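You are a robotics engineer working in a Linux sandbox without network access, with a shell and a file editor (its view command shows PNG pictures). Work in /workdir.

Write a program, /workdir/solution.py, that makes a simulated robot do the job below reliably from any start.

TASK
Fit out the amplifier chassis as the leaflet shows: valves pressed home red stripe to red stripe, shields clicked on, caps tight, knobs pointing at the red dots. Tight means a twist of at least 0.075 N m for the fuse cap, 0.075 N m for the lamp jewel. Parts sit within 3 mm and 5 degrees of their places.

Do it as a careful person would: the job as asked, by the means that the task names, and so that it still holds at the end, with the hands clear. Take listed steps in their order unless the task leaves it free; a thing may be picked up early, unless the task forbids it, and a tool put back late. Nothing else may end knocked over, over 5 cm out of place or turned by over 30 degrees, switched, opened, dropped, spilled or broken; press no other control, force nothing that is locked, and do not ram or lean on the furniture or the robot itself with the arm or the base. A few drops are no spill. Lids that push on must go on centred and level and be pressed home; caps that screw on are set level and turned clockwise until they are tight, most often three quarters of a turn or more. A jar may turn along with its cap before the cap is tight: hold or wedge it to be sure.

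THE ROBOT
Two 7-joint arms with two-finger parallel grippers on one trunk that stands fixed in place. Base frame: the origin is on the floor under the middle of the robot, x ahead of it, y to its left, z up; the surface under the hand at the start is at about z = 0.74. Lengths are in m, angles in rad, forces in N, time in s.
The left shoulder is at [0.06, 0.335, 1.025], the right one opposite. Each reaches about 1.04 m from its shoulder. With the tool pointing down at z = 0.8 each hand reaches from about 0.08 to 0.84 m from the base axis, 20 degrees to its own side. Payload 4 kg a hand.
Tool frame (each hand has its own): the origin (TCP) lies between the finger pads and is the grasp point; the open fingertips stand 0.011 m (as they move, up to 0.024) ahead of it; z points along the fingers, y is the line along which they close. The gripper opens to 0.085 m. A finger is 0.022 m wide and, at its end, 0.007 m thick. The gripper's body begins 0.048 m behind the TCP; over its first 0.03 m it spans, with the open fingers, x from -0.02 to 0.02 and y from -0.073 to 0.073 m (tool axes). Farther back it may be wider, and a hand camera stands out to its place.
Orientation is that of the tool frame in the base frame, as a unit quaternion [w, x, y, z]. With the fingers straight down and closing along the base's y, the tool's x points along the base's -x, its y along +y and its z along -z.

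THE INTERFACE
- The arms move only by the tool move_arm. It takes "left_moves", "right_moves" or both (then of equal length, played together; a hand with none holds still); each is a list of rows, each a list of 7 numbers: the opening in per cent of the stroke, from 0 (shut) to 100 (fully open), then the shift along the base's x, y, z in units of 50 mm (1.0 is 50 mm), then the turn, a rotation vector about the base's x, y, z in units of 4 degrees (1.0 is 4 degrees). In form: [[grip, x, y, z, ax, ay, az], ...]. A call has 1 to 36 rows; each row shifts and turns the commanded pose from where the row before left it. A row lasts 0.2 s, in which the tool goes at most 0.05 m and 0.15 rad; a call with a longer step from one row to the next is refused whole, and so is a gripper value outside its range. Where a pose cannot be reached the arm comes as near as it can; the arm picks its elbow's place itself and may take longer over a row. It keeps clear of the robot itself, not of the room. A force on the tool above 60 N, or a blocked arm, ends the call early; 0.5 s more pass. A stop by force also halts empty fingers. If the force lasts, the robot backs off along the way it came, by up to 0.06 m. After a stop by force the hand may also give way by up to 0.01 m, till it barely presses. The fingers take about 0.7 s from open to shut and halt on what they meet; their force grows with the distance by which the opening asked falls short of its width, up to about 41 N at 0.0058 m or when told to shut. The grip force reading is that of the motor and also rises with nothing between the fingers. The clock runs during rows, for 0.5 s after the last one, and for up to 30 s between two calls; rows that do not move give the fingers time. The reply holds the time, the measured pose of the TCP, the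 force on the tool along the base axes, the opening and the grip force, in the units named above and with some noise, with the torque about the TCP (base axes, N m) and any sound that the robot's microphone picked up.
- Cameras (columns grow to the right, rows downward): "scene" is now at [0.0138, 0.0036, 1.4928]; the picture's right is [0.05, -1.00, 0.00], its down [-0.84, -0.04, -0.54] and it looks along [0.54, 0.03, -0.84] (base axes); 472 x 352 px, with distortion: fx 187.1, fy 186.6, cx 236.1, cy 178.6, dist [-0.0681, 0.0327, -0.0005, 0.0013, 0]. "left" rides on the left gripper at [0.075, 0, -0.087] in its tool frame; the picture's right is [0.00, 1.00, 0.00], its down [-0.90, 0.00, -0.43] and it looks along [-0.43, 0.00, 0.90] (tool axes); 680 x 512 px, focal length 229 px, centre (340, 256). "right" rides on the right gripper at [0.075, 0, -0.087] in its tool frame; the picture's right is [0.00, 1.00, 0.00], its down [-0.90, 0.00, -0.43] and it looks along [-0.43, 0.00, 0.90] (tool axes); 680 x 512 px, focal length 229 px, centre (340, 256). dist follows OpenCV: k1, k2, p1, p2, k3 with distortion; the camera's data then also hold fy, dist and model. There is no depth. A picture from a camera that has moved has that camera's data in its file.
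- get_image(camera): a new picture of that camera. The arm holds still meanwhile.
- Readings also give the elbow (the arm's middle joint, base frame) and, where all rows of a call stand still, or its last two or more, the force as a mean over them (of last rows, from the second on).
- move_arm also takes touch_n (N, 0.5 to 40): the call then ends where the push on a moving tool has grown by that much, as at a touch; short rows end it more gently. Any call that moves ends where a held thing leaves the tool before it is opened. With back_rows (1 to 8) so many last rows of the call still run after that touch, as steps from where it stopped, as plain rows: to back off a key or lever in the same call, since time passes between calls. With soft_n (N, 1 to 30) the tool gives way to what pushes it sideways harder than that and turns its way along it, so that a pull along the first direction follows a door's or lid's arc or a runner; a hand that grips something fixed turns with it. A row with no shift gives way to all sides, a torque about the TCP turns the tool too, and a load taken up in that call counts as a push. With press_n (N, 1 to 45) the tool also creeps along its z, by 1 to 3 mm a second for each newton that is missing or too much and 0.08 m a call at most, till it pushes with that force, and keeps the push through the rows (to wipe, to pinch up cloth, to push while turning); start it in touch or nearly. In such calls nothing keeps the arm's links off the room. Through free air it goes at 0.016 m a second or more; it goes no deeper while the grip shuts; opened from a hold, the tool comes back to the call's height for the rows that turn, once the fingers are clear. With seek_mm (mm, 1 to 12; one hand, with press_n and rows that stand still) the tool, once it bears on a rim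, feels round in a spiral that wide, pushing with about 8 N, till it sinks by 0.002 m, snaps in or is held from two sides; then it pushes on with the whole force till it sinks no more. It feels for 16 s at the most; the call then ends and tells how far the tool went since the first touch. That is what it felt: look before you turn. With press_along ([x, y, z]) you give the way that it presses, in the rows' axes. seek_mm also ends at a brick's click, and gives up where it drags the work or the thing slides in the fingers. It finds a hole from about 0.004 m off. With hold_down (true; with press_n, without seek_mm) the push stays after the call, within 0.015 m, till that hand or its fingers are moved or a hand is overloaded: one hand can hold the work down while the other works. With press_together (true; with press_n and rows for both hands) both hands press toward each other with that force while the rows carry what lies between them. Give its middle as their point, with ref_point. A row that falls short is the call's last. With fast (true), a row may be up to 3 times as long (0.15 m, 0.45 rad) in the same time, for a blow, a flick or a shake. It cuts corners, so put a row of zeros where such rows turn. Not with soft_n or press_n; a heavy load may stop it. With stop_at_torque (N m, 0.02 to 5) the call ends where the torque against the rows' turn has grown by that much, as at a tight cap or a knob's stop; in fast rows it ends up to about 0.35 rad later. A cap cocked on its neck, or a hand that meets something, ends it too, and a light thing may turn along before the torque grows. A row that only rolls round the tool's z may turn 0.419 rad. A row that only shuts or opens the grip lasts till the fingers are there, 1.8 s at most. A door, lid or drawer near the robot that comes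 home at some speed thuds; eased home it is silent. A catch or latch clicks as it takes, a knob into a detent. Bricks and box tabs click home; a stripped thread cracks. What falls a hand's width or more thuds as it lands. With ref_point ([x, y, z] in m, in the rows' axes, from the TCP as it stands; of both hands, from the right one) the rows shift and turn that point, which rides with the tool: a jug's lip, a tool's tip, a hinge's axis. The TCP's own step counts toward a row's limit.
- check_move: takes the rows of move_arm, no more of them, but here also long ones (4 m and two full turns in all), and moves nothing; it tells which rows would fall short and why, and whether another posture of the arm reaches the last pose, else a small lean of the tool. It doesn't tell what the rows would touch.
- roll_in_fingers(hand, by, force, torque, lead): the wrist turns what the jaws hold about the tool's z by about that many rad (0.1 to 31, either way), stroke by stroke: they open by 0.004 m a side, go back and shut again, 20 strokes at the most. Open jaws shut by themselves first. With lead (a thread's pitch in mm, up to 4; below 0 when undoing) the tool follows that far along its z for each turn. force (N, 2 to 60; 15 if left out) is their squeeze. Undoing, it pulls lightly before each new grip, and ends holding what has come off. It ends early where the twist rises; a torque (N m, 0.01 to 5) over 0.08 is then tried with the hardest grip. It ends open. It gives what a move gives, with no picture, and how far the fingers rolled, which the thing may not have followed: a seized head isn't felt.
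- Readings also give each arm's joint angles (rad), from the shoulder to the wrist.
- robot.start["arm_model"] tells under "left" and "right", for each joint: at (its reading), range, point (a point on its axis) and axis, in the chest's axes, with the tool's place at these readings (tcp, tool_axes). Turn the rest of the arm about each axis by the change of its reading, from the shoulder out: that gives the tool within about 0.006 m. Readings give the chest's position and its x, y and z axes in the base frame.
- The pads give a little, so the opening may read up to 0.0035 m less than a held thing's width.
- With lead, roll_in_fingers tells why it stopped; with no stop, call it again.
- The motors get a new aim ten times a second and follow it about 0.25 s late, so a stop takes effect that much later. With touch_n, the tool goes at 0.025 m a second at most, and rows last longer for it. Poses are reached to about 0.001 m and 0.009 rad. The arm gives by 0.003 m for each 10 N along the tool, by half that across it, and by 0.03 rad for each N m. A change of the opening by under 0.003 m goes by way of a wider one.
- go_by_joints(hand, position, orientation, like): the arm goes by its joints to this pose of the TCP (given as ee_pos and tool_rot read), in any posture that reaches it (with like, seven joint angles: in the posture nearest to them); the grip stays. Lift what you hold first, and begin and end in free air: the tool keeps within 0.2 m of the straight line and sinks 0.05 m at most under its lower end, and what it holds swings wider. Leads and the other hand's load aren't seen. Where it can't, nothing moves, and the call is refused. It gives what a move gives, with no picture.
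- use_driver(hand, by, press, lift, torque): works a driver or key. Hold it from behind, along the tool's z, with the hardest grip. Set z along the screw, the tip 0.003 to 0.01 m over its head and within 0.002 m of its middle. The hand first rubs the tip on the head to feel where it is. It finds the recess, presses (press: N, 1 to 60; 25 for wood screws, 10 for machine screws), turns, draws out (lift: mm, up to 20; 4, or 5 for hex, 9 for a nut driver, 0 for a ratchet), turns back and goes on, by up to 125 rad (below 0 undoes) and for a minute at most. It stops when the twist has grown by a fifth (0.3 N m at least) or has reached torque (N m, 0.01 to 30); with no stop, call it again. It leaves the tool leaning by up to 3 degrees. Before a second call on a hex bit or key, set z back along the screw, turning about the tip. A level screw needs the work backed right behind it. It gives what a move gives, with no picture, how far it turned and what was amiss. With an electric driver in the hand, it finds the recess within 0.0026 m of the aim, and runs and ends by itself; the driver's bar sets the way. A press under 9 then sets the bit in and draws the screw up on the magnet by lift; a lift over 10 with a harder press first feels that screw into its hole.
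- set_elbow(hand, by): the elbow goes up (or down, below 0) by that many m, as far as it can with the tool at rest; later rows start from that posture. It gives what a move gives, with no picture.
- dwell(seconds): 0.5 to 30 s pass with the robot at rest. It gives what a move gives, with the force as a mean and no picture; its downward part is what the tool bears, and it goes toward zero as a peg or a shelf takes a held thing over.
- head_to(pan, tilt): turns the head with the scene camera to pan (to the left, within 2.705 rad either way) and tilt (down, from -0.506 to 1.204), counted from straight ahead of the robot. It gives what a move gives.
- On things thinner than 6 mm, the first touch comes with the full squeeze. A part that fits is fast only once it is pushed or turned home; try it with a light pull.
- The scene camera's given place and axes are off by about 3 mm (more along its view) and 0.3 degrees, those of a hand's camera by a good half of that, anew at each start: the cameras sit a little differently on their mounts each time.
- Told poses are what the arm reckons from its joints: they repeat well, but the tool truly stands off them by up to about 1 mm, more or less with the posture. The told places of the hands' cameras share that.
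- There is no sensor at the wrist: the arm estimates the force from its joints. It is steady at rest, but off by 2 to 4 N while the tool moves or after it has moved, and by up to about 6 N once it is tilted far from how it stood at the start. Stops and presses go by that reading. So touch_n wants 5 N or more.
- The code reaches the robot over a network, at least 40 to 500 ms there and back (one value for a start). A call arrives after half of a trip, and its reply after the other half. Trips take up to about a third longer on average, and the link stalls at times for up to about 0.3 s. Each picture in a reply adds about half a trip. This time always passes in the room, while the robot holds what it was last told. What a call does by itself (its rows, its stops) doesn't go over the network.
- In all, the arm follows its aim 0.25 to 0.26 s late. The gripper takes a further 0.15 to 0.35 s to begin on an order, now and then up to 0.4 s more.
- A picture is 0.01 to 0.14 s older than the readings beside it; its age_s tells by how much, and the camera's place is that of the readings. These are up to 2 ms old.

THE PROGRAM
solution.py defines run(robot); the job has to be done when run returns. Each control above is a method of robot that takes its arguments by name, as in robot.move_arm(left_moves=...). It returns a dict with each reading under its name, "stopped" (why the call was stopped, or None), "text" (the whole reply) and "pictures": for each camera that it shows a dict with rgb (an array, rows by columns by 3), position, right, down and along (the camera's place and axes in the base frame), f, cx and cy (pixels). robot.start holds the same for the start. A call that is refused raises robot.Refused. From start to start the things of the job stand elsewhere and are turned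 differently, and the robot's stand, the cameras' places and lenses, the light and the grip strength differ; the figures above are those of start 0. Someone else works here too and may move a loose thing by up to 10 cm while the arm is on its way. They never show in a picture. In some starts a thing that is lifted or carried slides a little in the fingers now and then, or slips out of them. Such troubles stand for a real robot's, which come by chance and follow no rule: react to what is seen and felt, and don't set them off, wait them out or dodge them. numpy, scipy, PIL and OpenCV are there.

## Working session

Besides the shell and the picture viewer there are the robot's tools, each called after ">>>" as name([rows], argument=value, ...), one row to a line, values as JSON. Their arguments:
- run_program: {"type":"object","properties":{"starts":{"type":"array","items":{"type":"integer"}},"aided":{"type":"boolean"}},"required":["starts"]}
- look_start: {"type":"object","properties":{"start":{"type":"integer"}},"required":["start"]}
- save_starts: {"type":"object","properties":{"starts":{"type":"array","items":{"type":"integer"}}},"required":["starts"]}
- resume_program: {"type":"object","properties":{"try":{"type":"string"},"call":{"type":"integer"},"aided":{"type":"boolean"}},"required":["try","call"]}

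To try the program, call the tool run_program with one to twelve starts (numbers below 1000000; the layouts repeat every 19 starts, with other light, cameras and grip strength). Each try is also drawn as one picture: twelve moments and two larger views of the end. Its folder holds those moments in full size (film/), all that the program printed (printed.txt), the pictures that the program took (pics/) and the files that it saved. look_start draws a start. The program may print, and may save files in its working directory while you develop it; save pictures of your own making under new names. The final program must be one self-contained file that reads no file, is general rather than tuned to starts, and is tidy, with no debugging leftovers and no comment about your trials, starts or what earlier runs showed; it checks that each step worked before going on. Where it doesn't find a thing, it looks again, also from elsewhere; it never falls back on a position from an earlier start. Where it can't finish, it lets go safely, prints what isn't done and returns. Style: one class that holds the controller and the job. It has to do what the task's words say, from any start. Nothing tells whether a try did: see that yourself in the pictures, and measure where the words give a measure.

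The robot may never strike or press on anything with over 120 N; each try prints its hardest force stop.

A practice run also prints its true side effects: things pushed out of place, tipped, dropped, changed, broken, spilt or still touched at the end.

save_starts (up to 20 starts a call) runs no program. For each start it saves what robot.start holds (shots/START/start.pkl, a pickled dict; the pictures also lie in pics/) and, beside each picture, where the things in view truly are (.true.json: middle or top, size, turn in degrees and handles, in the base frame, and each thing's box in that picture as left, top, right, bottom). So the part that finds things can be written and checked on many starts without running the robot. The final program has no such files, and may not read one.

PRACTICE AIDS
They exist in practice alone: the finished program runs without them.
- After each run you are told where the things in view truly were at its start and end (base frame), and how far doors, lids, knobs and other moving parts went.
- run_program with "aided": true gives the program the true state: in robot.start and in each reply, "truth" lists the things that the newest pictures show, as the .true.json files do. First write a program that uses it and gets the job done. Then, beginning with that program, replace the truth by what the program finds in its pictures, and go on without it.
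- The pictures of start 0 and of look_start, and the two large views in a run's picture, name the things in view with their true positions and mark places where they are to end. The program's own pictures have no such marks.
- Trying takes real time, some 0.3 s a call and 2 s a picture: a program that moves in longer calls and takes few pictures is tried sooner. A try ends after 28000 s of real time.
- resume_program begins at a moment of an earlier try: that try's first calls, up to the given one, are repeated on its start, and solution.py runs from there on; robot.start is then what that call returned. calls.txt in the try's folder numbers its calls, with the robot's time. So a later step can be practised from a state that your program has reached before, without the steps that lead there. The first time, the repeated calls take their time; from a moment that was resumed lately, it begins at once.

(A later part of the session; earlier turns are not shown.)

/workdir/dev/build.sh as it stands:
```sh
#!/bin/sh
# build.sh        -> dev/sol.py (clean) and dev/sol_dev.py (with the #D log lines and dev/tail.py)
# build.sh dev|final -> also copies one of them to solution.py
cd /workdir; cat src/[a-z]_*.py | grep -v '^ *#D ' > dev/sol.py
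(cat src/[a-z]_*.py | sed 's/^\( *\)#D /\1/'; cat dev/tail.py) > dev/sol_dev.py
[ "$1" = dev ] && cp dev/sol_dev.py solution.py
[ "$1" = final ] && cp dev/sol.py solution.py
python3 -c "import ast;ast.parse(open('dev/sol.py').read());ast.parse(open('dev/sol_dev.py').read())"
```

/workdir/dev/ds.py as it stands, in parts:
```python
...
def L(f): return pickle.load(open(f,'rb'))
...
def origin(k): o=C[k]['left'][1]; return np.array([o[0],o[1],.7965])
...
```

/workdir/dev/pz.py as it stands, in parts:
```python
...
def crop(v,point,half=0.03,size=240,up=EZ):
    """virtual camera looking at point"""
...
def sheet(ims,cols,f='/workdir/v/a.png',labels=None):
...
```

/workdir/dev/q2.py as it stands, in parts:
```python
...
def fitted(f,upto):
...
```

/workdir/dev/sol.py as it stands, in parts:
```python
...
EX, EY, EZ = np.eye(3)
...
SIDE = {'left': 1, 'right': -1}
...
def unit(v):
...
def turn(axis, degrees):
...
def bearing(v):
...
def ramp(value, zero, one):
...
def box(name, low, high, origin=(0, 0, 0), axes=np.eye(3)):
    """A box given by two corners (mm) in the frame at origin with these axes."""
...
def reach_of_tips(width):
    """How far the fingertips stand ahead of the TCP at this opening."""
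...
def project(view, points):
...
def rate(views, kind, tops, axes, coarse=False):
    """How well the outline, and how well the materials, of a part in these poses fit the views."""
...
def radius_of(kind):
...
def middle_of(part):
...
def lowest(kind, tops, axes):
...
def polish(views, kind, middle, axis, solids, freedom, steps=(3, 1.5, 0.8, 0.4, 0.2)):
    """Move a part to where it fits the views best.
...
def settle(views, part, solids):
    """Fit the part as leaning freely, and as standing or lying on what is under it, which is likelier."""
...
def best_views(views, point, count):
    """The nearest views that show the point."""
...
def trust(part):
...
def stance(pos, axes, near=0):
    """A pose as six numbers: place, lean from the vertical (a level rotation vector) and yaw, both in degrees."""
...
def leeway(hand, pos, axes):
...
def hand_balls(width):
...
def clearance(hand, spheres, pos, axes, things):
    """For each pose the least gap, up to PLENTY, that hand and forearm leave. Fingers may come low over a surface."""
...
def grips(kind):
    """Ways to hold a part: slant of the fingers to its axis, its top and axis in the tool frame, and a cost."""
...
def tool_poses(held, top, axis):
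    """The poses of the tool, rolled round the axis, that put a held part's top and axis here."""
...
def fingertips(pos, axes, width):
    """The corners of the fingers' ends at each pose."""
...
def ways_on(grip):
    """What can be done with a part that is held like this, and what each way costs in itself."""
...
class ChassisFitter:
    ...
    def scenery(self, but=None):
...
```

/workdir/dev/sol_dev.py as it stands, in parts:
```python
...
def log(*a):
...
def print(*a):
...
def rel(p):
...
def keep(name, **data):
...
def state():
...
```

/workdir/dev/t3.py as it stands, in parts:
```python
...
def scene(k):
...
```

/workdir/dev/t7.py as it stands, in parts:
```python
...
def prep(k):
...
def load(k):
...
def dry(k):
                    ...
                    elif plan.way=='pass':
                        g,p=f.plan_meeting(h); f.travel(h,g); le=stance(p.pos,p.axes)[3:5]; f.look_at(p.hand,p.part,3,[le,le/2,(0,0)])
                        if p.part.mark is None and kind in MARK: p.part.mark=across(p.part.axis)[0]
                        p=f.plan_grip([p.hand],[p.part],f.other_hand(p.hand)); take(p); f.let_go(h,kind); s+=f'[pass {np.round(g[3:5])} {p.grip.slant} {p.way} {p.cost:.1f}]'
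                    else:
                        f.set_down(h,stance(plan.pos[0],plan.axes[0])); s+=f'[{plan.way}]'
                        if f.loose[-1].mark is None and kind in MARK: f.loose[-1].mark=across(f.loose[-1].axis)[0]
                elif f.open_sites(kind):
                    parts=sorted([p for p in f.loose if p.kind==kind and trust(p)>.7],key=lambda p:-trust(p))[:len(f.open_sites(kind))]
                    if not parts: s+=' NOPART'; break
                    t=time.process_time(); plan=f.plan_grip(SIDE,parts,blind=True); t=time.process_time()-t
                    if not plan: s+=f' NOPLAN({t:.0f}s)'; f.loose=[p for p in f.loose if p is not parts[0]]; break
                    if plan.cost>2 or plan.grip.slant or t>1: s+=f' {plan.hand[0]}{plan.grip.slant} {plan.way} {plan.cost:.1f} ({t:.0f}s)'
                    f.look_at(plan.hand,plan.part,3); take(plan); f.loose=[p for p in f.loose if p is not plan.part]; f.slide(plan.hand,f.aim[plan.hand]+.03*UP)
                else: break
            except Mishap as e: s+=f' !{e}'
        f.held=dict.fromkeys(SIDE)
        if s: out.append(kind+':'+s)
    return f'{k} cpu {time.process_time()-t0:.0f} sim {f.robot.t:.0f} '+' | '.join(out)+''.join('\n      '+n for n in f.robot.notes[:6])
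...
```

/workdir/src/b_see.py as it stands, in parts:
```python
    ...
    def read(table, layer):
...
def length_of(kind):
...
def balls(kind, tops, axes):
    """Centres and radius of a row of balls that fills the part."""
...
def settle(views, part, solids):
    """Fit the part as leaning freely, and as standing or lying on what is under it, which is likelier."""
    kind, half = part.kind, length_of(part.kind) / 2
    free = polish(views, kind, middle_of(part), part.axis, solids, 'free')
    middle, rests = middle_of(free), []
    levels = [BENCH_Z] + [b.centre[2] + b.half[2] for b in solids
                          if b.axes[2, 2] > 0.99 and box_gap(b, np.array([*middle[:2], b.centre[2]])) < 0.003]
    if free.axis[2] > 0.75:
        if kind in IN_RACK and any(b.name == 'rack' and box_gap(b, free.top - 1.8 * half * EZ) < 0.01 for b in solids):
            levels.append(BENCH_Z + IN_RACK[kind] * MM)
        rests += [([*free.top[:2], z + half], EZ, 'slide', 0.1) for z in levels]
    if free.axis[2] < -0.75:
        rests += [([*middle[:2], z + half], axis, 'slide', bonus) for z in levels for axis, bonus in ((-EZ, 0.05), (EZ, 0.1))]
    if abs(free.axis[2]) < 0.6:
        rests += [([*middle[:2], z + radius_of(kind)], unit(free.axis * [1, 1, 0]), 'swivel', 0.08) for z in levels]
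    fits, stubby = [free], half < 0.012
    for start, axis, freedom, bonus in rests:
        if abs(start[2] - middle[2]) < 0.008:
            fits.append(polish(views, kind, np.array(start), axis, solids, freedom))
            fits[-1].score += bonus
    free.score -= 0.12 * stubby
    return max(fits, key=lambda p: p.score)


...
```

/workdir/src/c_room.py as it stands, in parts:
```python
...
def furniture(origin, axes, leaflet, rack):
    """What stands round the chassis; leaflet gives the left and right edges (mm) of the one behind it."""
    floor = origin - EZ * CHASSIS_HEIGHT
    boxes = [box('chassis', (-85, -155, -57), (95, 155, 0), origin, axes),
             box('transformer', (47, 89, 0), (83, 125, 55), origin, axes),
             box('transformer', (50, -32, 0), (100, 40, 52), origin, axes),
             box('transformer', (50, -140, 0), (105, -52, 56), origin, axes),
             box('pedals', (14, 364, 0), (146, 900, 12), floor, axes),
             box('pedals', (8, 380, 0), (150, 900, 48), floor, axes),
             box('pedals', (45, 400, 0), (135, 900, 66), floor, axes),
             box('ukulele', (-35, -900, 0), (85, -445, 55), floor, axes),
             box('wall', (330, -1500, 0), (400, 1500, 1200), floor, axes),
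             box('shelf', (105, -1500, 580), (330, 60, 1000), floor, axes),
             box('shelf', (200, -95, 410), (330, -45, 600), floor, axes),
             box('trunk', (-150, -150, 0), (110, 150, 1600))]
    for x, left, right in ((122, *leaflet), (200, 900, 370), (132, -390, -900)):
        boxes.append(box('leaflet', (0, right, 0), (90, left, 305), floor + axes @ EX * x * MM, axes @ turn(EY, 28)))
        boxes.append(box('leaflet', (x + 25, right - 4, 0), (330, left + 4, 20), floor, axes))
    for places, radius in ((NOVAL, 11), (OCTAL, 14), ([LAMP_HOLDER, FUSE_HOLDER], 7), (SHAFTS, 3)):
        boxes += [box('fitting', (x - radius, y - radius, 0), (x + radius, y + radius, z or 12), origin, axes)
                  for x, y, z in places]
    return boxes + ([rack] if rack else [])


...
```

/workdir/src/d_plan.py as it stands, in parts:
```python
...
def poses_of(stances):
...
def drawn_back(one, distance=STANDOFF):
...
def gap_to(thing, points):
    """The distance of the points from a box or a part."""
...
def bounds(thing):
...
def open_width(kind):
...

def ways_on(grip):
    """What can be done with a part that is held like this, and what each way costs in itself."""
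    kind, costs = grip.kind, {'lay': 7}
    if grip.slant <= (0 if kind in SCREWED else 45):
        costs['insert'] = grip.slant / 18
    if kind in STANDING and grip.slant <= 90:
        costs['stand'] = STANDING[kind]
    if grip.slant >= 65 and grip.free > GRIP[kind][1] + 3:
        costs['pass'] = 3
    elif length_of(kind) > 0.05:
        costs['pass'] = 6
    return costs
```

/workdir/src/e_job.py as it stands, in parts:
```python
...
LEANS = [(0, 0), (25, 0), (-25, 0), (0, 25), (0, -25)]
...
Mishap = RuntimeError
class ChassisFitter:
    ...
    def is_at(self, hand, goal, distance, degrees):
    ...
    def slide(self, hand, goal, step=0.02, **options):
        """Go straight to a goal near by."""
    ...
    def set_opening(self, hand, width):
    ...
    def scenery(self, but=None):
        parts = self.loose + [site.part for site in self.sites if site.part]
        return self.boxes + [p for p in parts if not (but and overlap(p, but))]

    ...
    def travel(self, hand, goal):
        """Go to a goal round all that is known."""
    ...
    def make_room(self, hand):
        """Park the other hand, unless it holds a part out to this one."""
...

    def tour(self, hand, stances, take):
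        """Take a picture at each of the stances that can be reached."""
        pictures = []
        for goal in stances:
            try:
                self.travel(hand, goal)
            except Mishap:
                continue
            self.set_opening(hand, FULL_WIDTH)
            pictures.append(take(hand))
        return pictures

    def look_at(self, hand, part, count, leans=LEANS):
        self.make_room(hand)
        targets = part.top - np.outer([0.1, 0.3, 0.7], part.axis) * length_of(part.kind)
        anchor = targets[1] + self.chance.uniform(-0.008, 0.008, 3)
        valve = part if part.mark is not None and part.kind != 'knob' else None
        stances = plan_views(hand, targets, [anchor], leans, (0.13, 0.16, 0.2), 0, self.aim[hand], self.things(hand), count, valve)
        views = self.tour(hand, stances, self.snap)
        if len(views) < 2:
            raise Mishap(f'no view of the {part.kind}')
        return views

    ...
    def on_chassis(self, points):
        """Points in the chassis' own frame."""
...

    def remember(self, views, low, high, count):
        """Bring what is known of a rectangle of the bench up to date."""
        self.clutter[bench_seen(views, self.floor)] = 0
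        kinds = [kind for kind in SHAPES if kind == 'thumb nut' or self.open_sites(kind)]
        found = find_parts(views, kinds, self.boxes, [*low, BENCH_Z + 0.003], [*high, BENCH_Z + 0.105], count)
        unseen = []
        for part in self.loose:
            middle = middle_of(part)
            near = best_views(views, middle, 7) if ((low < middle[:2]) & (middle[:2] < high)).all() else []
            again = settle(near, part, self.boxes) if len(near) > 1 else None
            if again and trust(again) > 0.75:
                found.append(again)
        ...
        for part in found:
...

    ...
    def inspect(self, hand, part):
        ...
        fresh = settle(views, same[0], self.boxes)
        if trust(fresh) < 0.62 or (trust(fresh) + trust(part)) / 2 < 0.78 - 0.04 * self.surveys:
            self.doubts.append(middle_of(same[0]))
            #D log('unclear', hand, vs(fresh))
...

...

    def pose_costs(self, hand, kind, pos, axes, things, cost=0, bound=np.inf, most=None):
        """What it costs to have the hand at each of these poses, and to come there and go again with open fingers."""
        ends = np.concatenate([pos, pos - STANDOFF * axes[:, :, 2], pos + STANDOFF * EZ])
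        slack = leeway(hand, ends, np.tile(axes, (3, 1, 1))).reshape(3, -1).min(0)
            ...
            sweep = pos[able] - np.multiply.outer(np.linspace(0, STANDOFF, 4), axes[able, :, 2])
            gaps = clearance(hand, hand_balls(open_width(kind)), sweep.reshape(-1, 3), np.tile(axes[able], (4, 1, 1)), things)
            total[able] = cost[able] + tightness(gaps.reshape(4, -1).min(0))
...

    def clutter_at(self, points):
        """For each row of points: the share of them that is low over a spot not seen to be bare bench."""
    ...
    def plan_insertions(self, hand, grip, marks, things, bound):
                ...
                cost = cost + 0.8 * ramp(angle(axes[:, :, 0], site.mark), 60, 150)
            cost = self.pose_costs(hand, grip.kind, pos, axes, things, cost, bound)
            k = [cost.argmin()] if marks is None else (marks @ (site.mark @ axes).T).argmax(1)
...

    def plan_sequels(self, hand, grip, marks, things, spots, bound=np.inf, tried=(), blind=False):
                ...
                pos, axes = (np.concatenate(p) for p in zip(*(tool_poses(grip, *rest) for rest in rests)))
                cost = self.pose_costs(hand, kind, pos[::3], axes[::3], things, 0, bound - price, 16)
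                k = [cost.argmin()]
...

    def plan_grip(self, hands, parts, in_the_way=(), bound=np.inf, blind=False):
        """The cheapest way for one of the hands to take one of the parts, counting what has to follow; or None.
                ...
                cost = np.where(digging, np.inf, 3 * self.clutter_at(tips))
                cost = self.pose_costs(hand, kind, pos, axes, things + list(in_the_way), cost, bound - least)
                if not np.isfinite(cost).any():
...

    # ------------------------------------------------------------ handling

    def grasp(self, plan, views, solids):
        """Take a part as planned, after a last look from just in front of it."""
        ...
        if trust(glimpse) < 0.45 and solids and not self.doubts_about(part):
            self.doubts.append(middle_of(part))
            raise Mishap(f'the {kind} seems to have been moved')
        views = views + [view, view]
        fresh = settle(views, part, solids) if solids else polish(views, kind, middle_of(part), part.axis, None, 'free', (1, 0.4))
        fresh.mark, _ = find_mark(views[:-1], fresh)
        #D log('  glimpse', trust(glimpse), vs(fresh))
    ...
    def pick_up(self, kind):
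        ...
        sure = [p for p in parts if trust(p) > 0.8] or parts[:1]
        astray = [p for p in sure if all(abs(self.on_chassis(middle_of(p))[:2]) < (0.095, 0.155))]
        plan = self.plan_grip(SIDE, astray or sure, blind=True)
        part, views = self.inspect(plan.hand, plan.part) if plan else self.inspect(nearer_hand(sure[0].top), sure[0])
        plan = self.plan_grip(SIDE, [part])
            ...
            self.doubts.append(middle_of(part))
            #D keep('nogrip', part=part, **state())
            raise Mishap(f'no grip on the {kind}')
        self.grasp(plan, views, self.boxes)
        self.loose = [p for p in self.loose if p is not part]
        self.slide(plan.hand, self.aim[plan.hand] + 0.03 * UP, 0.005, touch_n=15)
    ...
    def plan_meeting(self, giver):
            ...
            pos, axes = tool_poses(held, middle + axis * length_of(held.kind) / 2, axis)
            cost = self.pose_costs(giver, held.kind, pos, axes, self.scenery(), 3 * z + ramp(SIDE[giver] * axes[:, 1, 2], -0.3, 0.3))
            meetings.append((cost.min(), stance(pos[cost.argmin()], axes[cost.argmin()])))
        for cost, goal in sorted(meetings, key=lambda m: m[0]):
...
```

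View /workdir/v/a.png

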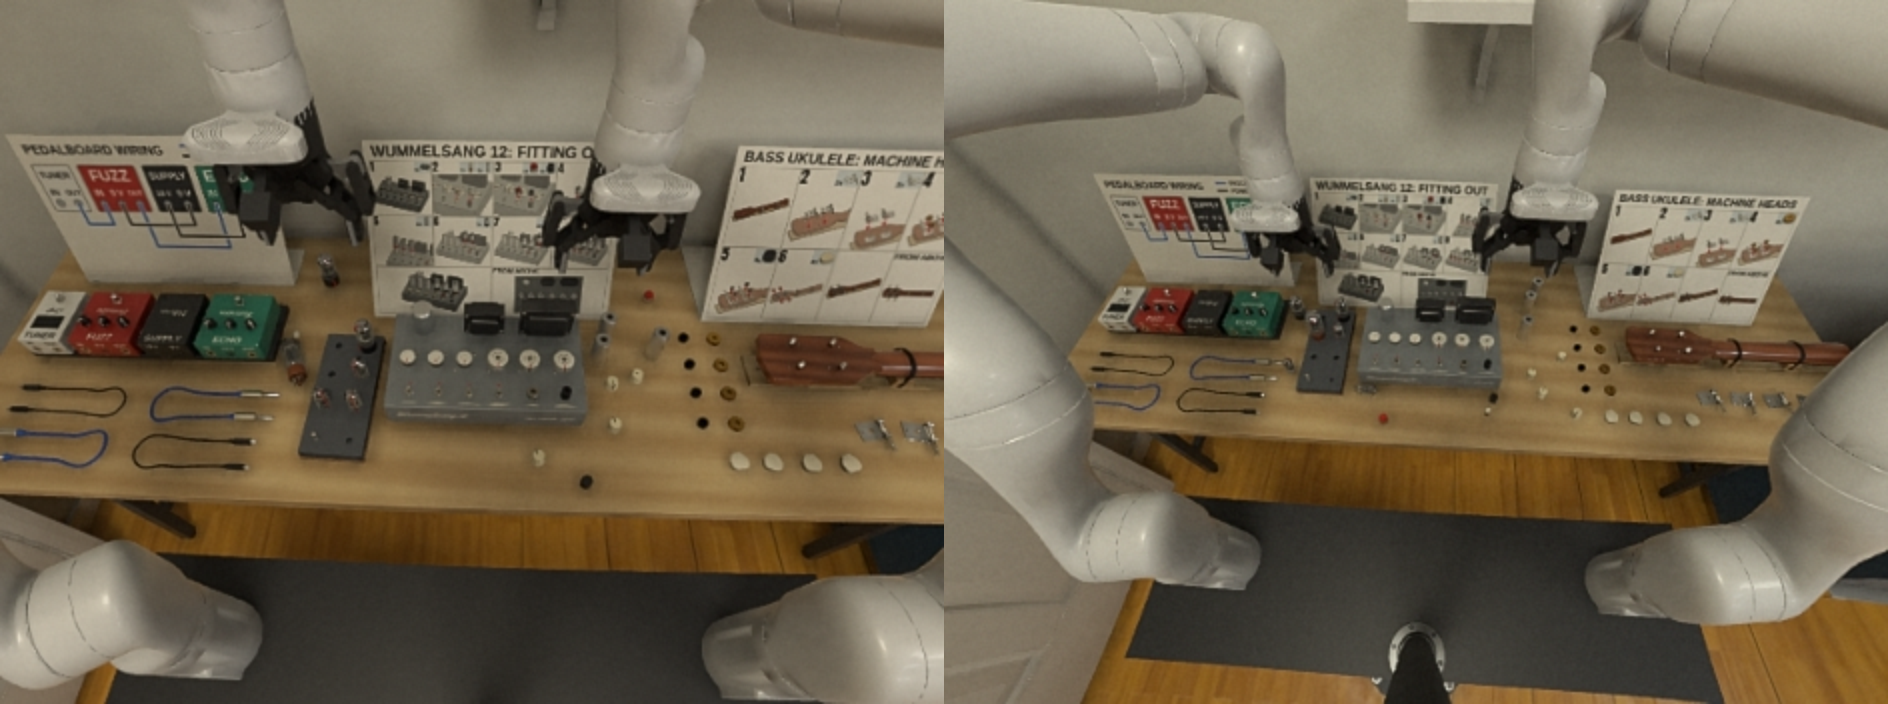

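```bash
cd /workdir/dev; export OMP_NUM_THREADS=1 OPENBLAS_NUM_THREADS=1; cat > q4.py <<'E'
from q2 import *
for k,kind in ((13,'bulb'),(10,'small valve'),(1,'small valve')):
    f=load(k); fitted(f,kind); o=f.origin
    p=[p for p in f.loose if p.kind==kind and abs(p.axis[2])<.2 and trust(p)>.58][0]
    things=f.scenery(p); res=[]
    for W in (0.008,0.003):
      res=[]
      for g in grips(kind):
        pos,axes=tool_poses(g,p.top,p.axis); w=round(2*radius_of(kind)+W,3)
        tips=fingertips(pos,axes,w); dig=tips[...,2].min(1)-lowest(kind,p.top,p.axis)
        for i in np.flatnonzero(dig>0.0008):
            gap=clearance('left',hand_balls(w),pos[i:i+1],axes[i:i+1],things)[0]
            res.append((gap,g,pos[i],axes[i]))
      res.sort(key=lambda r:-r[0]); print(k,kind,W,len(res))
      for gap,g,P,A in res[:4]:
        t=min(things,key=lambda t:clearance('left',hand_balls(w),P[None],A[None],[t])[0])
        print('  ',round(gap*1000,1),g.slant,round(g.cost,1),round(g.free),stance(P,A)[3:].round(),getattr(t,'name',None) or t.kind,(leeway('left',P[None],A[None])*1000).round(),ways_on(g))
E
python3 q4.py
```

```text
13 bulb 0.008 724
   -6.8 90 0.6 2 [ 0.  0. 18.] small valve [17.] {'lay': 7, 'stand': 3.5}
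   -6.8 90 0.6 2 [   0.   -0. -162.] small valve [62.] {'lay': 7, 'stand': 3.5}
   -7.1 90 0.8 2 [ 0.  0. 18.] small valve [17.] {'lay': 7, 'stand': 3.5}
   -7.1 90 0.8 2 [   0.   -0. -162.] small valve [63.] {'lay': 7, 'stand': 3.5}
13 bulb 0.003 948
   -5.3 90 0.6 2 [ 0.  0. 18.] rectifier [17.] {'lay': 7, 'stand': 3.5}
   -5.3 90 0.6 2 [   0.   -0. -162.] rectifier [62.] {'lay': 7, 'stand': 3.5}
   -5.5 90 0.8 2 [-10.  -3.  18.] small valve [-16.] {'lay': 7, 'stand': 3.5}
   -5.5 90 0.8 2 [ -10.   -3. -162.] small valve [52.] {'lay': 7, 'stand': 3.5}
10 small valve 0.008 1652
   -1.2 90 1.2 4 [ -1. -20.  86.] chassis [1.] {'lay': 7, 'stand': 3, 'pass': 6}
   -1.2 90 1.2 4 [ -1. -20. -94.] chassis [1.] {'lay': 7, 'stand': 3, 'pass': 6}
   -1.6 90 0.9 10 [ -1. -20.  86.] chassis [1.] {'lay': 7, 'stand': 3, 'pass': 6}
   -1.6 90 0.9 10 [ -1. -20. -94.] chassis [1.] {'lay': 7, 'stand': 3, 'pass': 6}
10 small valve 0.003 1806
   1.0 90 1.2 4 [ -1. -20.  86.] chassis [1.] {'lay': 7, 'stand': 3, 'pass': 6}
   1.0 90 1.2 4 [ -1. -20. -94.] chassis [1.] {'lay': 7, 'stand': 3, 'pass': 6}
   0.6 90 0.9 10 [ -1. -20.  86.] chassis [1.] {'lay': 7, 'stand': 3, 'pass': 6}
   0.6 90 0.9 10 [ -1. -20. -94.] chassis [1.] {'lay': 7, 'stand': 3, 'pass': 6}
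1 small valve 0.008 1652
   -0.6 90 1.6 38 [ -12.  -16. -127.] chassis [7.] {'lay': 7, 'stand': 3, 'pass': 3}
   -0.6 90 1.6 38 [-12. -16.  53.] chassis [7.] {'lay': 7, 'stand': 3, 'pass': 3}
   -2.7 90 1.2 4 [ -12.  -16. -127.] chassis [3.] {'lay': 7, 'stand': 3, 'pass': 6}
   -2.7 90 1.2 4 [-12. -16.  53.] chassis [3.] {'lay': 7, 'stand': 3, 'pass': 6}
1 small valve 0.003 1806
   1.1 90 1.6 38 [ -12.  -16. -127.] chassis [7.] {'lay': 7, 'stand': 3, 'pass': 3}
   1.1 90 1.6 38 [-12. -16.  53.] chassis [7.] {'lay': 7, 'stand': 3, 'pass': 3}
   0.7 90 1.4 38 [ -12.  -16. -127.] chassis [8.] {'lay': 7, 'stand': 3, 'pass': 3}
   0.7 90 1.4 38 [-12. -16.  53.] chassis [8.] {'lay': 7, 'stand': 3, 'pass': 3}
```

```bash
cd /workdir/dev; export OMP_NUM_THREADS=1 OPENBLAS_NUM_THREADS=1; cat > q5.py <<'E'
from q2 import *
from pz import *
ims=[]
for k,kind in ((13,'bulb'),(10,'small valve'),(1,'small valve')):
    f=load(k); p=[p for p in f.loose if p.kind==kind and abs(p.axis[2])<.2 and trust(p)>.58][0]
    o,V,B,leaf,rack=t3.scene(k)
    vs=best_views(V,middle_of(p),3)
    ims+=[crop(v,middle_of(p),0.08,400,up=EX) for v in vs]
    print(k,[(q.kind,np.round((middle_of(q)-o)*1000),round(trust(q),2)) for q in f.loose if np.linalg.norm(middle_of(q)-middle_of(p))<.1])
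sheet(ims,3)
E
python3 q5.py
```

```text
13 [('bulb', array([ -5., 311., -52.]), np.float64(1.11)), ('rectifier', array([-18., 266.,  -2.]), np.float64(1.1)), ('small valve', array([-11., 340., -46.]), np.float64(0.79)), ('thumb nut', array([ 69., 274., -48.]), np.float64(0.77)), ('thumb nut', array([ 70., 246., -48.]), np.float64(0.69)), ('thumb nut', array([ 61., 367., -36.]), np.float64(0.6))]
10 [('jewel', array([-171.,   92.,  -45.]), np.float64(1.03)), ('small valve', array([-104.,  137.,  -46.]), np.float64(0.88))]
1 [('bulb', array([-159.,  223.,  -43.]), np.float64(1.06)), ('small valve', array([-94., 161., -46.]), np.float64(0.6))]
```

View /workdir/v/a.png

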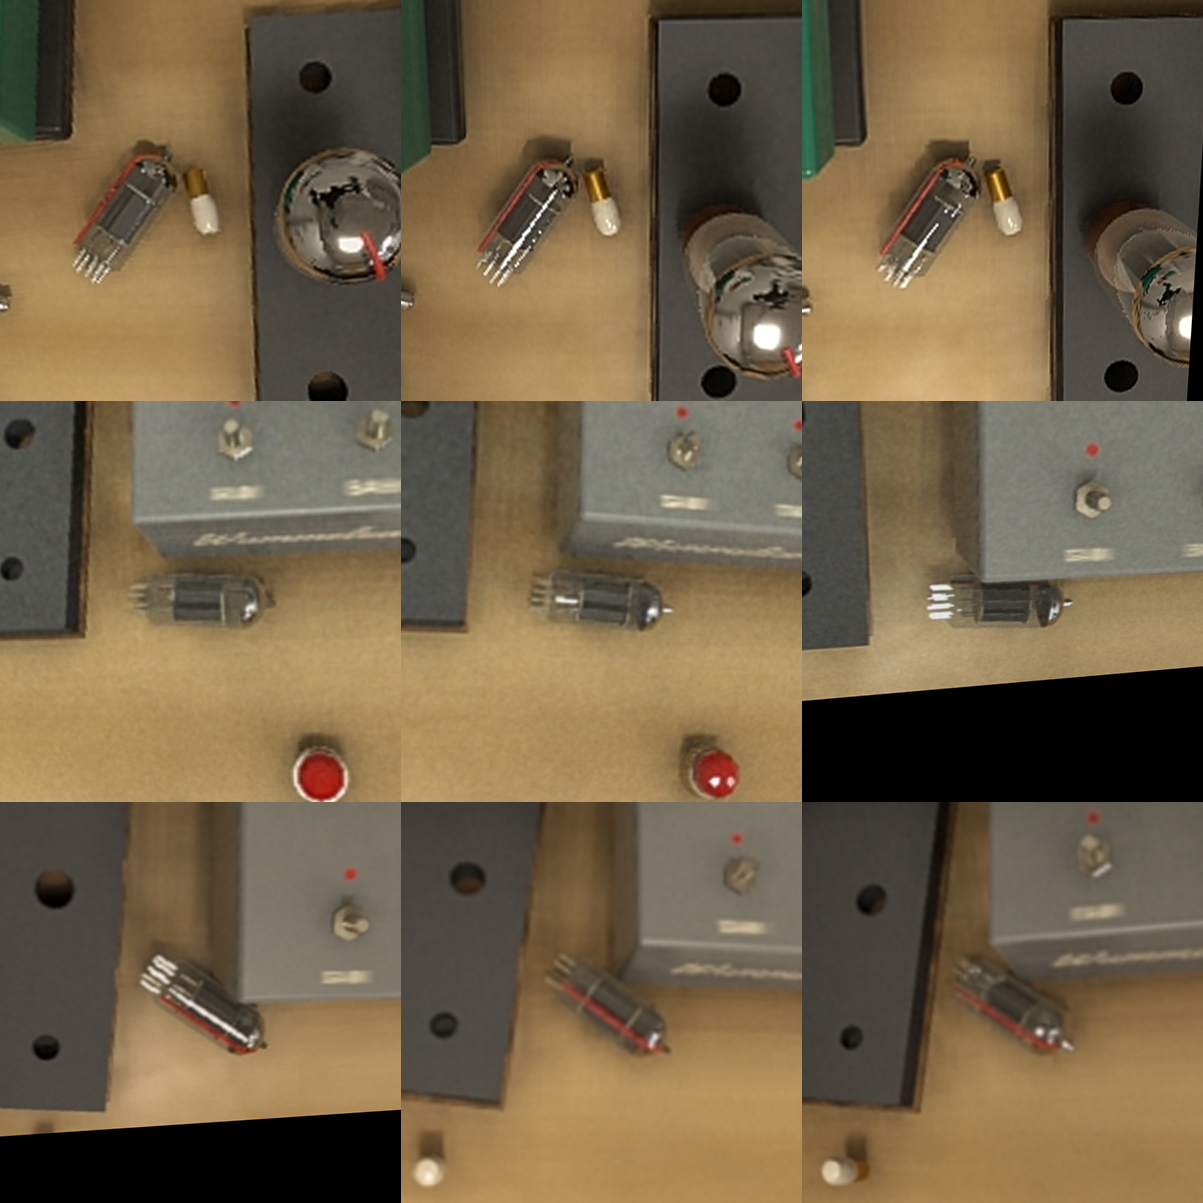

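```bash
cd /workdir; cat > dev/ed.py <<'E'
def sub(f,*pairs):
    p='/workdir/src/'+f; s=open(p).read()
    for a,b in zip(pairs[::2],pairs[1::2]):
        assert s.count(a)==1,(s.count(a),a)
        s=s.replace(a,b)
    open(p,'w').write(s)
E
cd dev; python3 - <<'E'
from ed import sub
sub('b_see.py',"""        rests += [([*middle[:2], z + radius_of(kind)], unit(free.axis * [1, 1, 0]), 'swivel', 0.08) for z in levels]
""","""        rests += [([*middle[:2], z + radius_of(kind)], unit(free.axis * [end, end, 0]), 'swivel', 0.08)
                  for z in levels for end in (1, -1)]
""")
sub('d_plan.py',"""def ways_on(grip):""","""def shifts_to_room(part, things, front):
    \"\"\"Level shifts that take a part past things to where it has more room, and not beyond x = front; the best first.\"\"\"
    def gaps(points):
        return np.min([gap_to(thing, points) for thing in things], 0)

    centres, radius = balls(part.kind, part.top, part.axis)
    things = [thing for thing in things if bounds(thing)[1][2] > lowest(part.kind, part.top, part.axis) + 0.004]
    worth = {}
    for degrees, length in product(range(0, 360, 20), (0.02, 0.04, 0.06)):
        shift = turn(EZ, bearing(part.axis) + degrees) @ EX * length
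        path = centres + np.linspace(0, 1, 7)[:, None, None] * shift
        if gaps(path).min() > min(gaps(centres).min(), radius) - 0.001 and path[-1, :, 0].min() > min(front, centres[:, 0].min()):
            room = sum(np.minimum(gaps(path[-1] + z * EZ), 0.03 + z / 2).mean() for z in (0, 0.04, 0.08))
            worth[tuple(shift)] = room + 0.01 * abs(unit(shift) @ part.axis) - 0.1 * length
    return np.array(sorted(worth, key=worth.get, reverse=True))


def ways_on(grip):""")
sub('e_job.py',
"""        parts = self.loose + [site.part for site in self.sites if site.part]
""","""        parts = [p for p in self.loose if trust(p) > 0.7 or not self.is_astray(p)]
        parts += [site.part for site in self.sites if site.part]
""",
"""    def tour(self, hand, stances, take):
        \"\"\"Take a picture at each of the stances that can be reached.\"\"\"
        pictures = []
        for goal in stances:
            try:
""","""    def tour(self, hand, stances, take, enough=None):
        \"\"\"Take a picture at each of the stances that can be reached, till there are enough.\"\"\"
        pictures = []
        for goal in stances:
            if len(pictures) == enough:
                break
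            try:
""",
"""self.aim[hand], self.things(hand), count, valve)
        views = self.tour(hand, stances, self.snap)
""","""self.aim[hand], self.things(hand),
                             count + 3, valve)
        views = self.tour(hand, stances, self.snap, count)
""",
"""    def remember(self, views, low, high, count):
""","""    def is_astray(self, part):
        \"\"\"Whether a loose part lies on the chassis.\"\"\"
        return all(abs(self.on_chassis(middle_of(part))[:2]) < (0.087, 0.155))

    def remember(self, views, low, high, count):
""",
"""        astray = [p for p in sure if all(abs(self.on_chassis(middle_of(p))[:2]) < (0.095, 0.155))]
        plan = self.plan_grip(SIDE, astray or sure, blind=True)
""","""        plan = self.plan_grip(SIDE, [p for p in sure if self.is_astray(p)] or sure, blind=True)
""",
"""            self.doubts.append(middle_of(part))
            #D keep('nogrip', part=part, **state())
            raise Mishap(f'no grip on the {kind}')
        self.grasp(plan, views, self.boxes)
""","""            #D keep('nogrip', part=part, **state())
            return self.push_out(part)
        self.grasp(plan, views, self.boxes)
""",
"""    def pose_costs(self, hand, kind, pos, axes, things, cost=0, bound=np.inf, most=None):
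        \"\"\"What it costs to have the hand at each of these poses, and to come there and go again with open fingers.\"\"\"
""","""    def pose_costs(self, hand, width, pos, axes, things, cost=0, bound=np.inf, most=None):
        \"\"\"What it costs to have the hand at each of these poses, and to come there and go again opened this wide.\"\"\"
""",
"hand_balls(open_width(kind)), sweep","hand_balls(width), sweep",
"self.pose_costs(hand, grip.kind, pos","self.pose_costs(hand, open_width(grip.kind), pos",
"self.pose_costs(hand, kind, pos[::3]","self.pose_costs(hand, open_width(kind), pos[::3]",
"self.pose_costs(hand, kind, pos, axes, things + list","self.pose_costs(hand, open_width(kind), pos, axes, things + list",
"""            cost = self.pose_costs(giver, held.kind, pos, axes, self.scenery(), 3 * z + ramp(SIDE[giver] * axes[:, 1, 2], -0.3, 0.3))
""","""            cost = 3 * z + ramp(SIDE[giver] * axes[:, 1, 2], -0.3, 0.3)
            cost = self.pose_costs(giver, open_width(held.kind), pos, axes, self.scenery(), cost)
""",
"""    # ------------------------------------------------------------ handling
""","""    def plan_push(self, part):
        \"\"\"The hand, first stance and last stance of shut fingers that push a part toward more room.\"\"\"
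        things, middle = self.scenery(part), middle_of(part)
        level = lowest(part.kind, part.top, part.axis) + 0.002
        for shift in shifts_to_room(part, things, self.origin[0] - 0.18):
            way = unit(shift)
            turns = [(0, 0, 0, *lean, bearing(way) + yaw) for lean in 0.7 * np.array(LEANS) for yaw in range(0, 360, 90)]
            spots = [(along * length_of(part.kind) * part.axis + aside * np.cross(EZ, way), back + radius_of(part.kind))
                     for along, aside, back in product((-0.33, 0, 0.33), (-0.006, 0, 0.006), (0.012, 0.018))]
            axes = np.tile(poses_of(turns)[1], (len(spots), 1, 1))
            aside, back = (np.repeat(column, len(turns), 0) for column in zip(*spots))
            pos = middle + aside - np.outer(back, way) - reach_of_tips(0) * axes[:, :, 2]
            pos[:, 2] += level - fingertips(pos, axes, 0)[..., 2].min(1)
            tips = fingertips(pos, axes, 0)
            costs = {}
            for hand in SIDE:
                cost = 50 * abs(aside @ np.cross(EZ, way)) + abs(axes[:, :, 0] @ way) + 3 * self.clutter_at(tips)
                cost = self.pose_costs(hand, 0, pos, axes, things + [part], cost + self.chance.uniform(0, 0.5, len(cost)))
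                for share in (0.4, 0.8, 1.2):
                    cost = self.pose_costs(hand, 0, pos + share * shift, axes, things, cost, most=60)
                costs[hand] = cost
            hand = min(SIDE, key=lambda h: costs[h].min())
            k = costs[hand].argmin()
            if costs[hand][k] < 14:
                return hand, stance(pos[k], axes[k]), stance(pos[k] + 1.2 * shift, axes[k])
        raise Mishap(f'no grip on the {part.kind}')

    # ------------------------------------------------------------ handling

    def push_out(self, part):
        \"\"\"Push a part that is hemmed in to where the fingers can get round it.\"\"\"
        self.doubts.append(middle_of(part))
        hand, first, last = self.plan_push(part)
        #D log('push', hand, rel(first[:3]), first[3:], (last - first)[:3] * 1000)
        self.make_room(hand)
        self.set_opening(hand, 0)
        self.travel(hand, drawn_back(first))
        self.slide(hand, first, 0.005, touch_n=6)
        if self.is_at(hand, first, 0.004, 3):
            self.slide(hand, last, 0.003, touch_n=8)
            self.slide(hand, self.aim[hand] + 0.06 * (first - last))
        self.slide(hand, drawn_back(self.aim[hand]), 0.012)
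        self.missing.append(self.aim[hand][:3])
""")
E
sh build.sh; cat > q6.py <<'E'
from q2 import *
for k,kind in ((13,'bulb'),(10,'small valve'),(1,'small valve')):
    prep(k)
    f=load(k); fitted(f,kind); o=f.origin
    p=[p for p in f.loose if p.kind==kind and abs(p.axis[2])<.2 and trust(p)>.58][0]
    print(k,np.round((middle_of(p)-o)*1000),p.axis.round(2),trust(p))
    for it in range(3):
        t=time.process_time(); pl=f.plan_grip(SIDE,[p]); print('  grip',pl and (pl.hand,pl.way,round(pl.cost,1),pl.grip.slant,stance(pl.pos,pl.axes)[3:].round()),round(time.process_time()-t))
        if pl: break
        t=time.process_time(); h,a,b=f.plan_push(p); print('  push',h,np.round((a[:3]-o)*1000),a[3:].round(),np.round((b-a)[:3]*1000),round(time.process_time()-t))
        p.top=p.top+(b-a)[:3]/1.2
E
export OMP_NUM_THREADS=1 OPENBLAS_NUM_THREADS=1; python3 q6.py
```

```text
13 [ -5. 311. -52.] [-0.95 -0.3   0.  ] 1.1148821149553572
  grip None 0
  push left [ 17. 312. -29.] [-18.  -0.  88.] [-72.   3.   0.] 1
  grip ('left', 'lay', np.float64(10.6), 90, array([   0.,   -0., -162.])) 0
10 [-104.  137.  -46.] [-0.06 -1.    0.  ] 0.8759529611894061
  grip None 1
  push left [-87. 180. -28.] [-18.   0. 137.] [-50. -52.   0.] 0
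  grip ('right', 'pass', np.float64(4.4), 90, array([ 0.,  0., 87.])) 1
1 [-96. 157. -46.] [-0.57 -0.82  0.  ] 0.6355089949710028
  grip None 1
  push left [-56. 178. -28.] [-18.   0. -95.] [-72.   6.   0.] 1
  grip ('right', 'pass', np.float64(4.3), 90, array([   0.,   -0., -125.])) 1
```

```bash
cd /workdir/dev; export OMP_NUM_THREADS=1 OPENBLAS_NUM_THREADS=1; python3 - <<'E'
from ed import sub
sub('c_room.py',"box('chassis', (-85, -155, -57), (95, 155, 0)","box('chassis', (-83.5, -152.5, -57), (95, 152.5, 0)")
E
sh build.sh; cat > q7.py <<'E'
from q2 import *
from pz import *
T=L('T.pk'); k=1
f=load(k); p=[p for p in f.loose if p.kind=='small valve' and abs(p.axis[2])<.2 and trust(p)>.58][0]
o,V,B,leaf,rack=t3.scene(k)
print([ (np.round((np.array(t['centre'])-o)*1000,1),t.get('tilt'),t.get('yaw')) for t in (T[k].values() if isinstance(T[k],dict) else T[k]) if t['name']=='small valve'])
vs=best_views(V,middle_of(p),7)
q=settle(vs,p,B); print(np.round((middle_of(q)-o)*1000,1),q.axis.round(2),trust(q),rate(vs,q.kind,q.top[None],q.axis[None]))
q=polish(vs,p.kind,middle_of(p),p.axis,None,'free'); print(np.round((middle_of(q)-o)*1000,1),q.axis.round(2),trust(q))
ims=[]
for v in vs:
    w=Record(**vars(v)); w.rgb=v.rgb.copy()
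    for pt in (q.top,q.top-q.axis*.058): cv2.circle(w.rgb,tuple(np.round(project(v,pt)).astype(int).tolist()),0,(0,255,0),1)
    ims.append(crop(w,middle_of(q),0.045,300,up=EX)); print(np.round(rate([v],q.kind,q.top[None],q.axis[None]),2).ravel(),round(np.linalg.norm(v.pos-q.top),2))
sheet(ims,4)
E
python3 q7.py
```

```text
[(array([  8.7, 209.9, -14.5]), 0, -131.0), (array([-66.3, 362.9, -27.5]), 0, 25.0), (array([-97.3, 156.9, -46.5]), 90, 145.0)]
[-95.8 157.1 -45.8] [-0.58 -0.82  0.  ] 0.6320484663758958 (array([0.36], dtype=float32), array([0.54], dtype=float32))
[-96.2 157.3 -49.3] [-0.55 -0.82  0.14] 0.55662316
[0.25 0.72] 0.27
[0.21 0.33] 0.27
[0.33 0.42] 0.26
[0.29 0.34] 0.29
[0.25 0.47] 0.29
[0.21 0.5 ] 0.3
[0.33 0.51] 0.3
```

View /workdir/v/a.png

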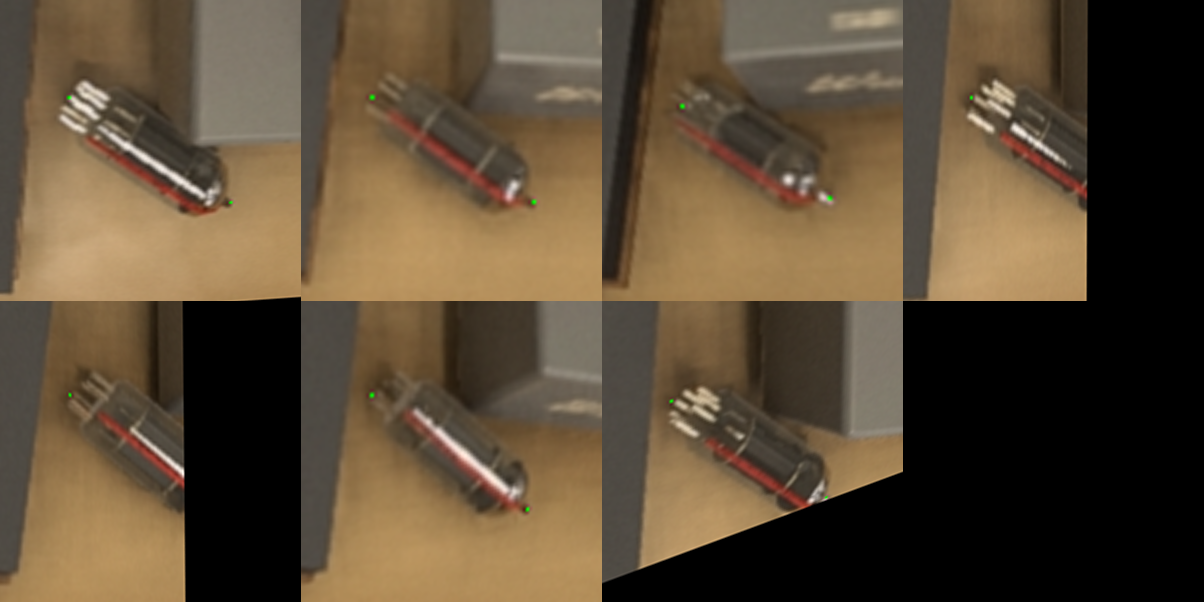

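```bash
cd /workdir/dev; export OMP_NUM_THREADS=1 OPENBLAS_NUM_THREADS=1; python3 - <<'E'
from ed import sub
sub('e_job.py',"""        if trust(fresh) < 0.62 or (trust(fresh) + trust(part)) / 2 < 0.78 - 0.04 * self.surveys:
""","""        enough = (0.78 if length_of(part.kind) < 0.04 else 0.68) - 0.04 * self.surveys
        if trust(fresh) < enough - 0.1 or (trust(fresh) + trust(part)) / 2 < enough:
""")
s=open('t7.py').read()
s=s.replace("trust(p)>.7]","trust(p)>.6]").replace("""if not plan: s+=f' NOPLAN({t:.0f}s)'; f.loose=[p for p in f.loose if p is not parts[0]]; break""","""if not plan:
                        h,a,b=f.plan_push(parts[0]); f.push_out(parts[0]); parts[0].top=parts[0].top+(b-a)[:3]/1.2; s+=' PUSH'; continue""")
open('t7.py','w').write(s)
E
sh build.sh dev; rm -f ../v/nw*.pk; time timeout 570 python3 t7.py dry "range(19)" | cut -c1-420
```

```text
0 cpu 10 sim 639 
1 cpu 16 sim 785 small valve: PUSH r90 pass 4.3 (1s)[pass [45.  0.] 0 insert 1.3] | knob: l0 stand 2.8 (1s)[stand]
2 cpu 29 sim 759 bulb: r65 lay 11.2 (1s)[lay] l90 pass 5.7 (0s)[pass [-45.  11.] 0 insert 2.6] | power valve: l20 insert 2.5 (1s) | rectifier: l90 pass 5.7 (1s)[pass [-45.  11.] 0 insert 1.1]
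3 cpu 21 sim 801 bulb: r90 lay 9.5 (0s)[lay] r90 pass 5.2 (0s)[pass [45. 11.] 0 insert 2.7] | jewel: l45 stand 4.2 (2s)[stand] | rectifier: l90 pass 3.8 (1s)[pass [-45.  11.] 0 insert 0.9]
4 cpu 10 sim 646 
5 cpu 12 sim 739 power valve: l90 pass 4.2 (0s)[pass [-45.   0.] 0 insert 1.5] | rectifier: l90 pass 6.0 (0s)[pass [-45.  11.] 0 insert 0.8]
6 cpu 9 sim 676 
7 cpu 19 sim 790 bulb: l90 lay 11.3 (0s)[lay] r90 pass 5.2 (0s)[pass [45. 11.] 0 insert 2.7] | rectifier: l90 pass 3.8 (0s)[pass [-45.  11.] 0 insert 1.0]
8 cpu 16 sim 768 jewel: r20 stand 3.4 (1s)[stand] | small valve: r90 pass 4.6 (1s)[pass [45. 11.] 0 insert 1.2] | knob: r20 stand 3.6 (1s)[stand]
9 cpu 10 sim 657 
10 cpu 12 sim 719 small valve: PUSH r90 pass 4.4 (1s)[pass [45.  0.] 0 insert 1.1]
11 cpu 11 sim 713 small valve: r45 stand 3.9 (1s)[stand] | knob: r0 insert 2.3 (0s)
12 cpu 14 sim 784 small valve: l20 insert 1.8 (2s)[stand] l20 insert 2.1 (1s)[stand] | shield: r20 insert 2.5 (1s) | knob: r20 insert 2.9 (1s)
13 cpu 20 sim 808 bulb: PUSH l90 lay 10.6 (0s)[lay] r90 pass 5.2 (0s)[pass [45. -0.] 0 insert 2.7] | small valve: l90 pass 4.7 (0s)[pass [-45.   0.] 0 insert 1.4]
14 cpu 10 sim 685 rectifier: l20 insert 2.8 (0s)
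15 cpu 9 sim 675 
16 cpu 10 sim 698 rectifier: l90 pass 4.1 (0s)[pass [-45.  -0.] 0 insert 0.8]
17 cpu 12 sim 719 bulb: r0 insert 5.1 (1s) | small valve: l20 insert 2.1 (2s) | shield: r20 insert 2.5 (0s) | power valve: l20 insert 2.5 (0s) | rectifier: l20 insert 2.4 (0s)
18 cpu 10 sim 673 fuse: r20 insert 3.2 (0s) | shield: r20 insert 2.5 (1s) r20 insert 2.5 (0s) | power valve: l20 insert 2.2 (1s) l20 insert 2.3 (0s) | rectifier: l20 insert 2.8 (0s)
real	2m17.222s
user	4m20.003s
sys	0m2.870s
```

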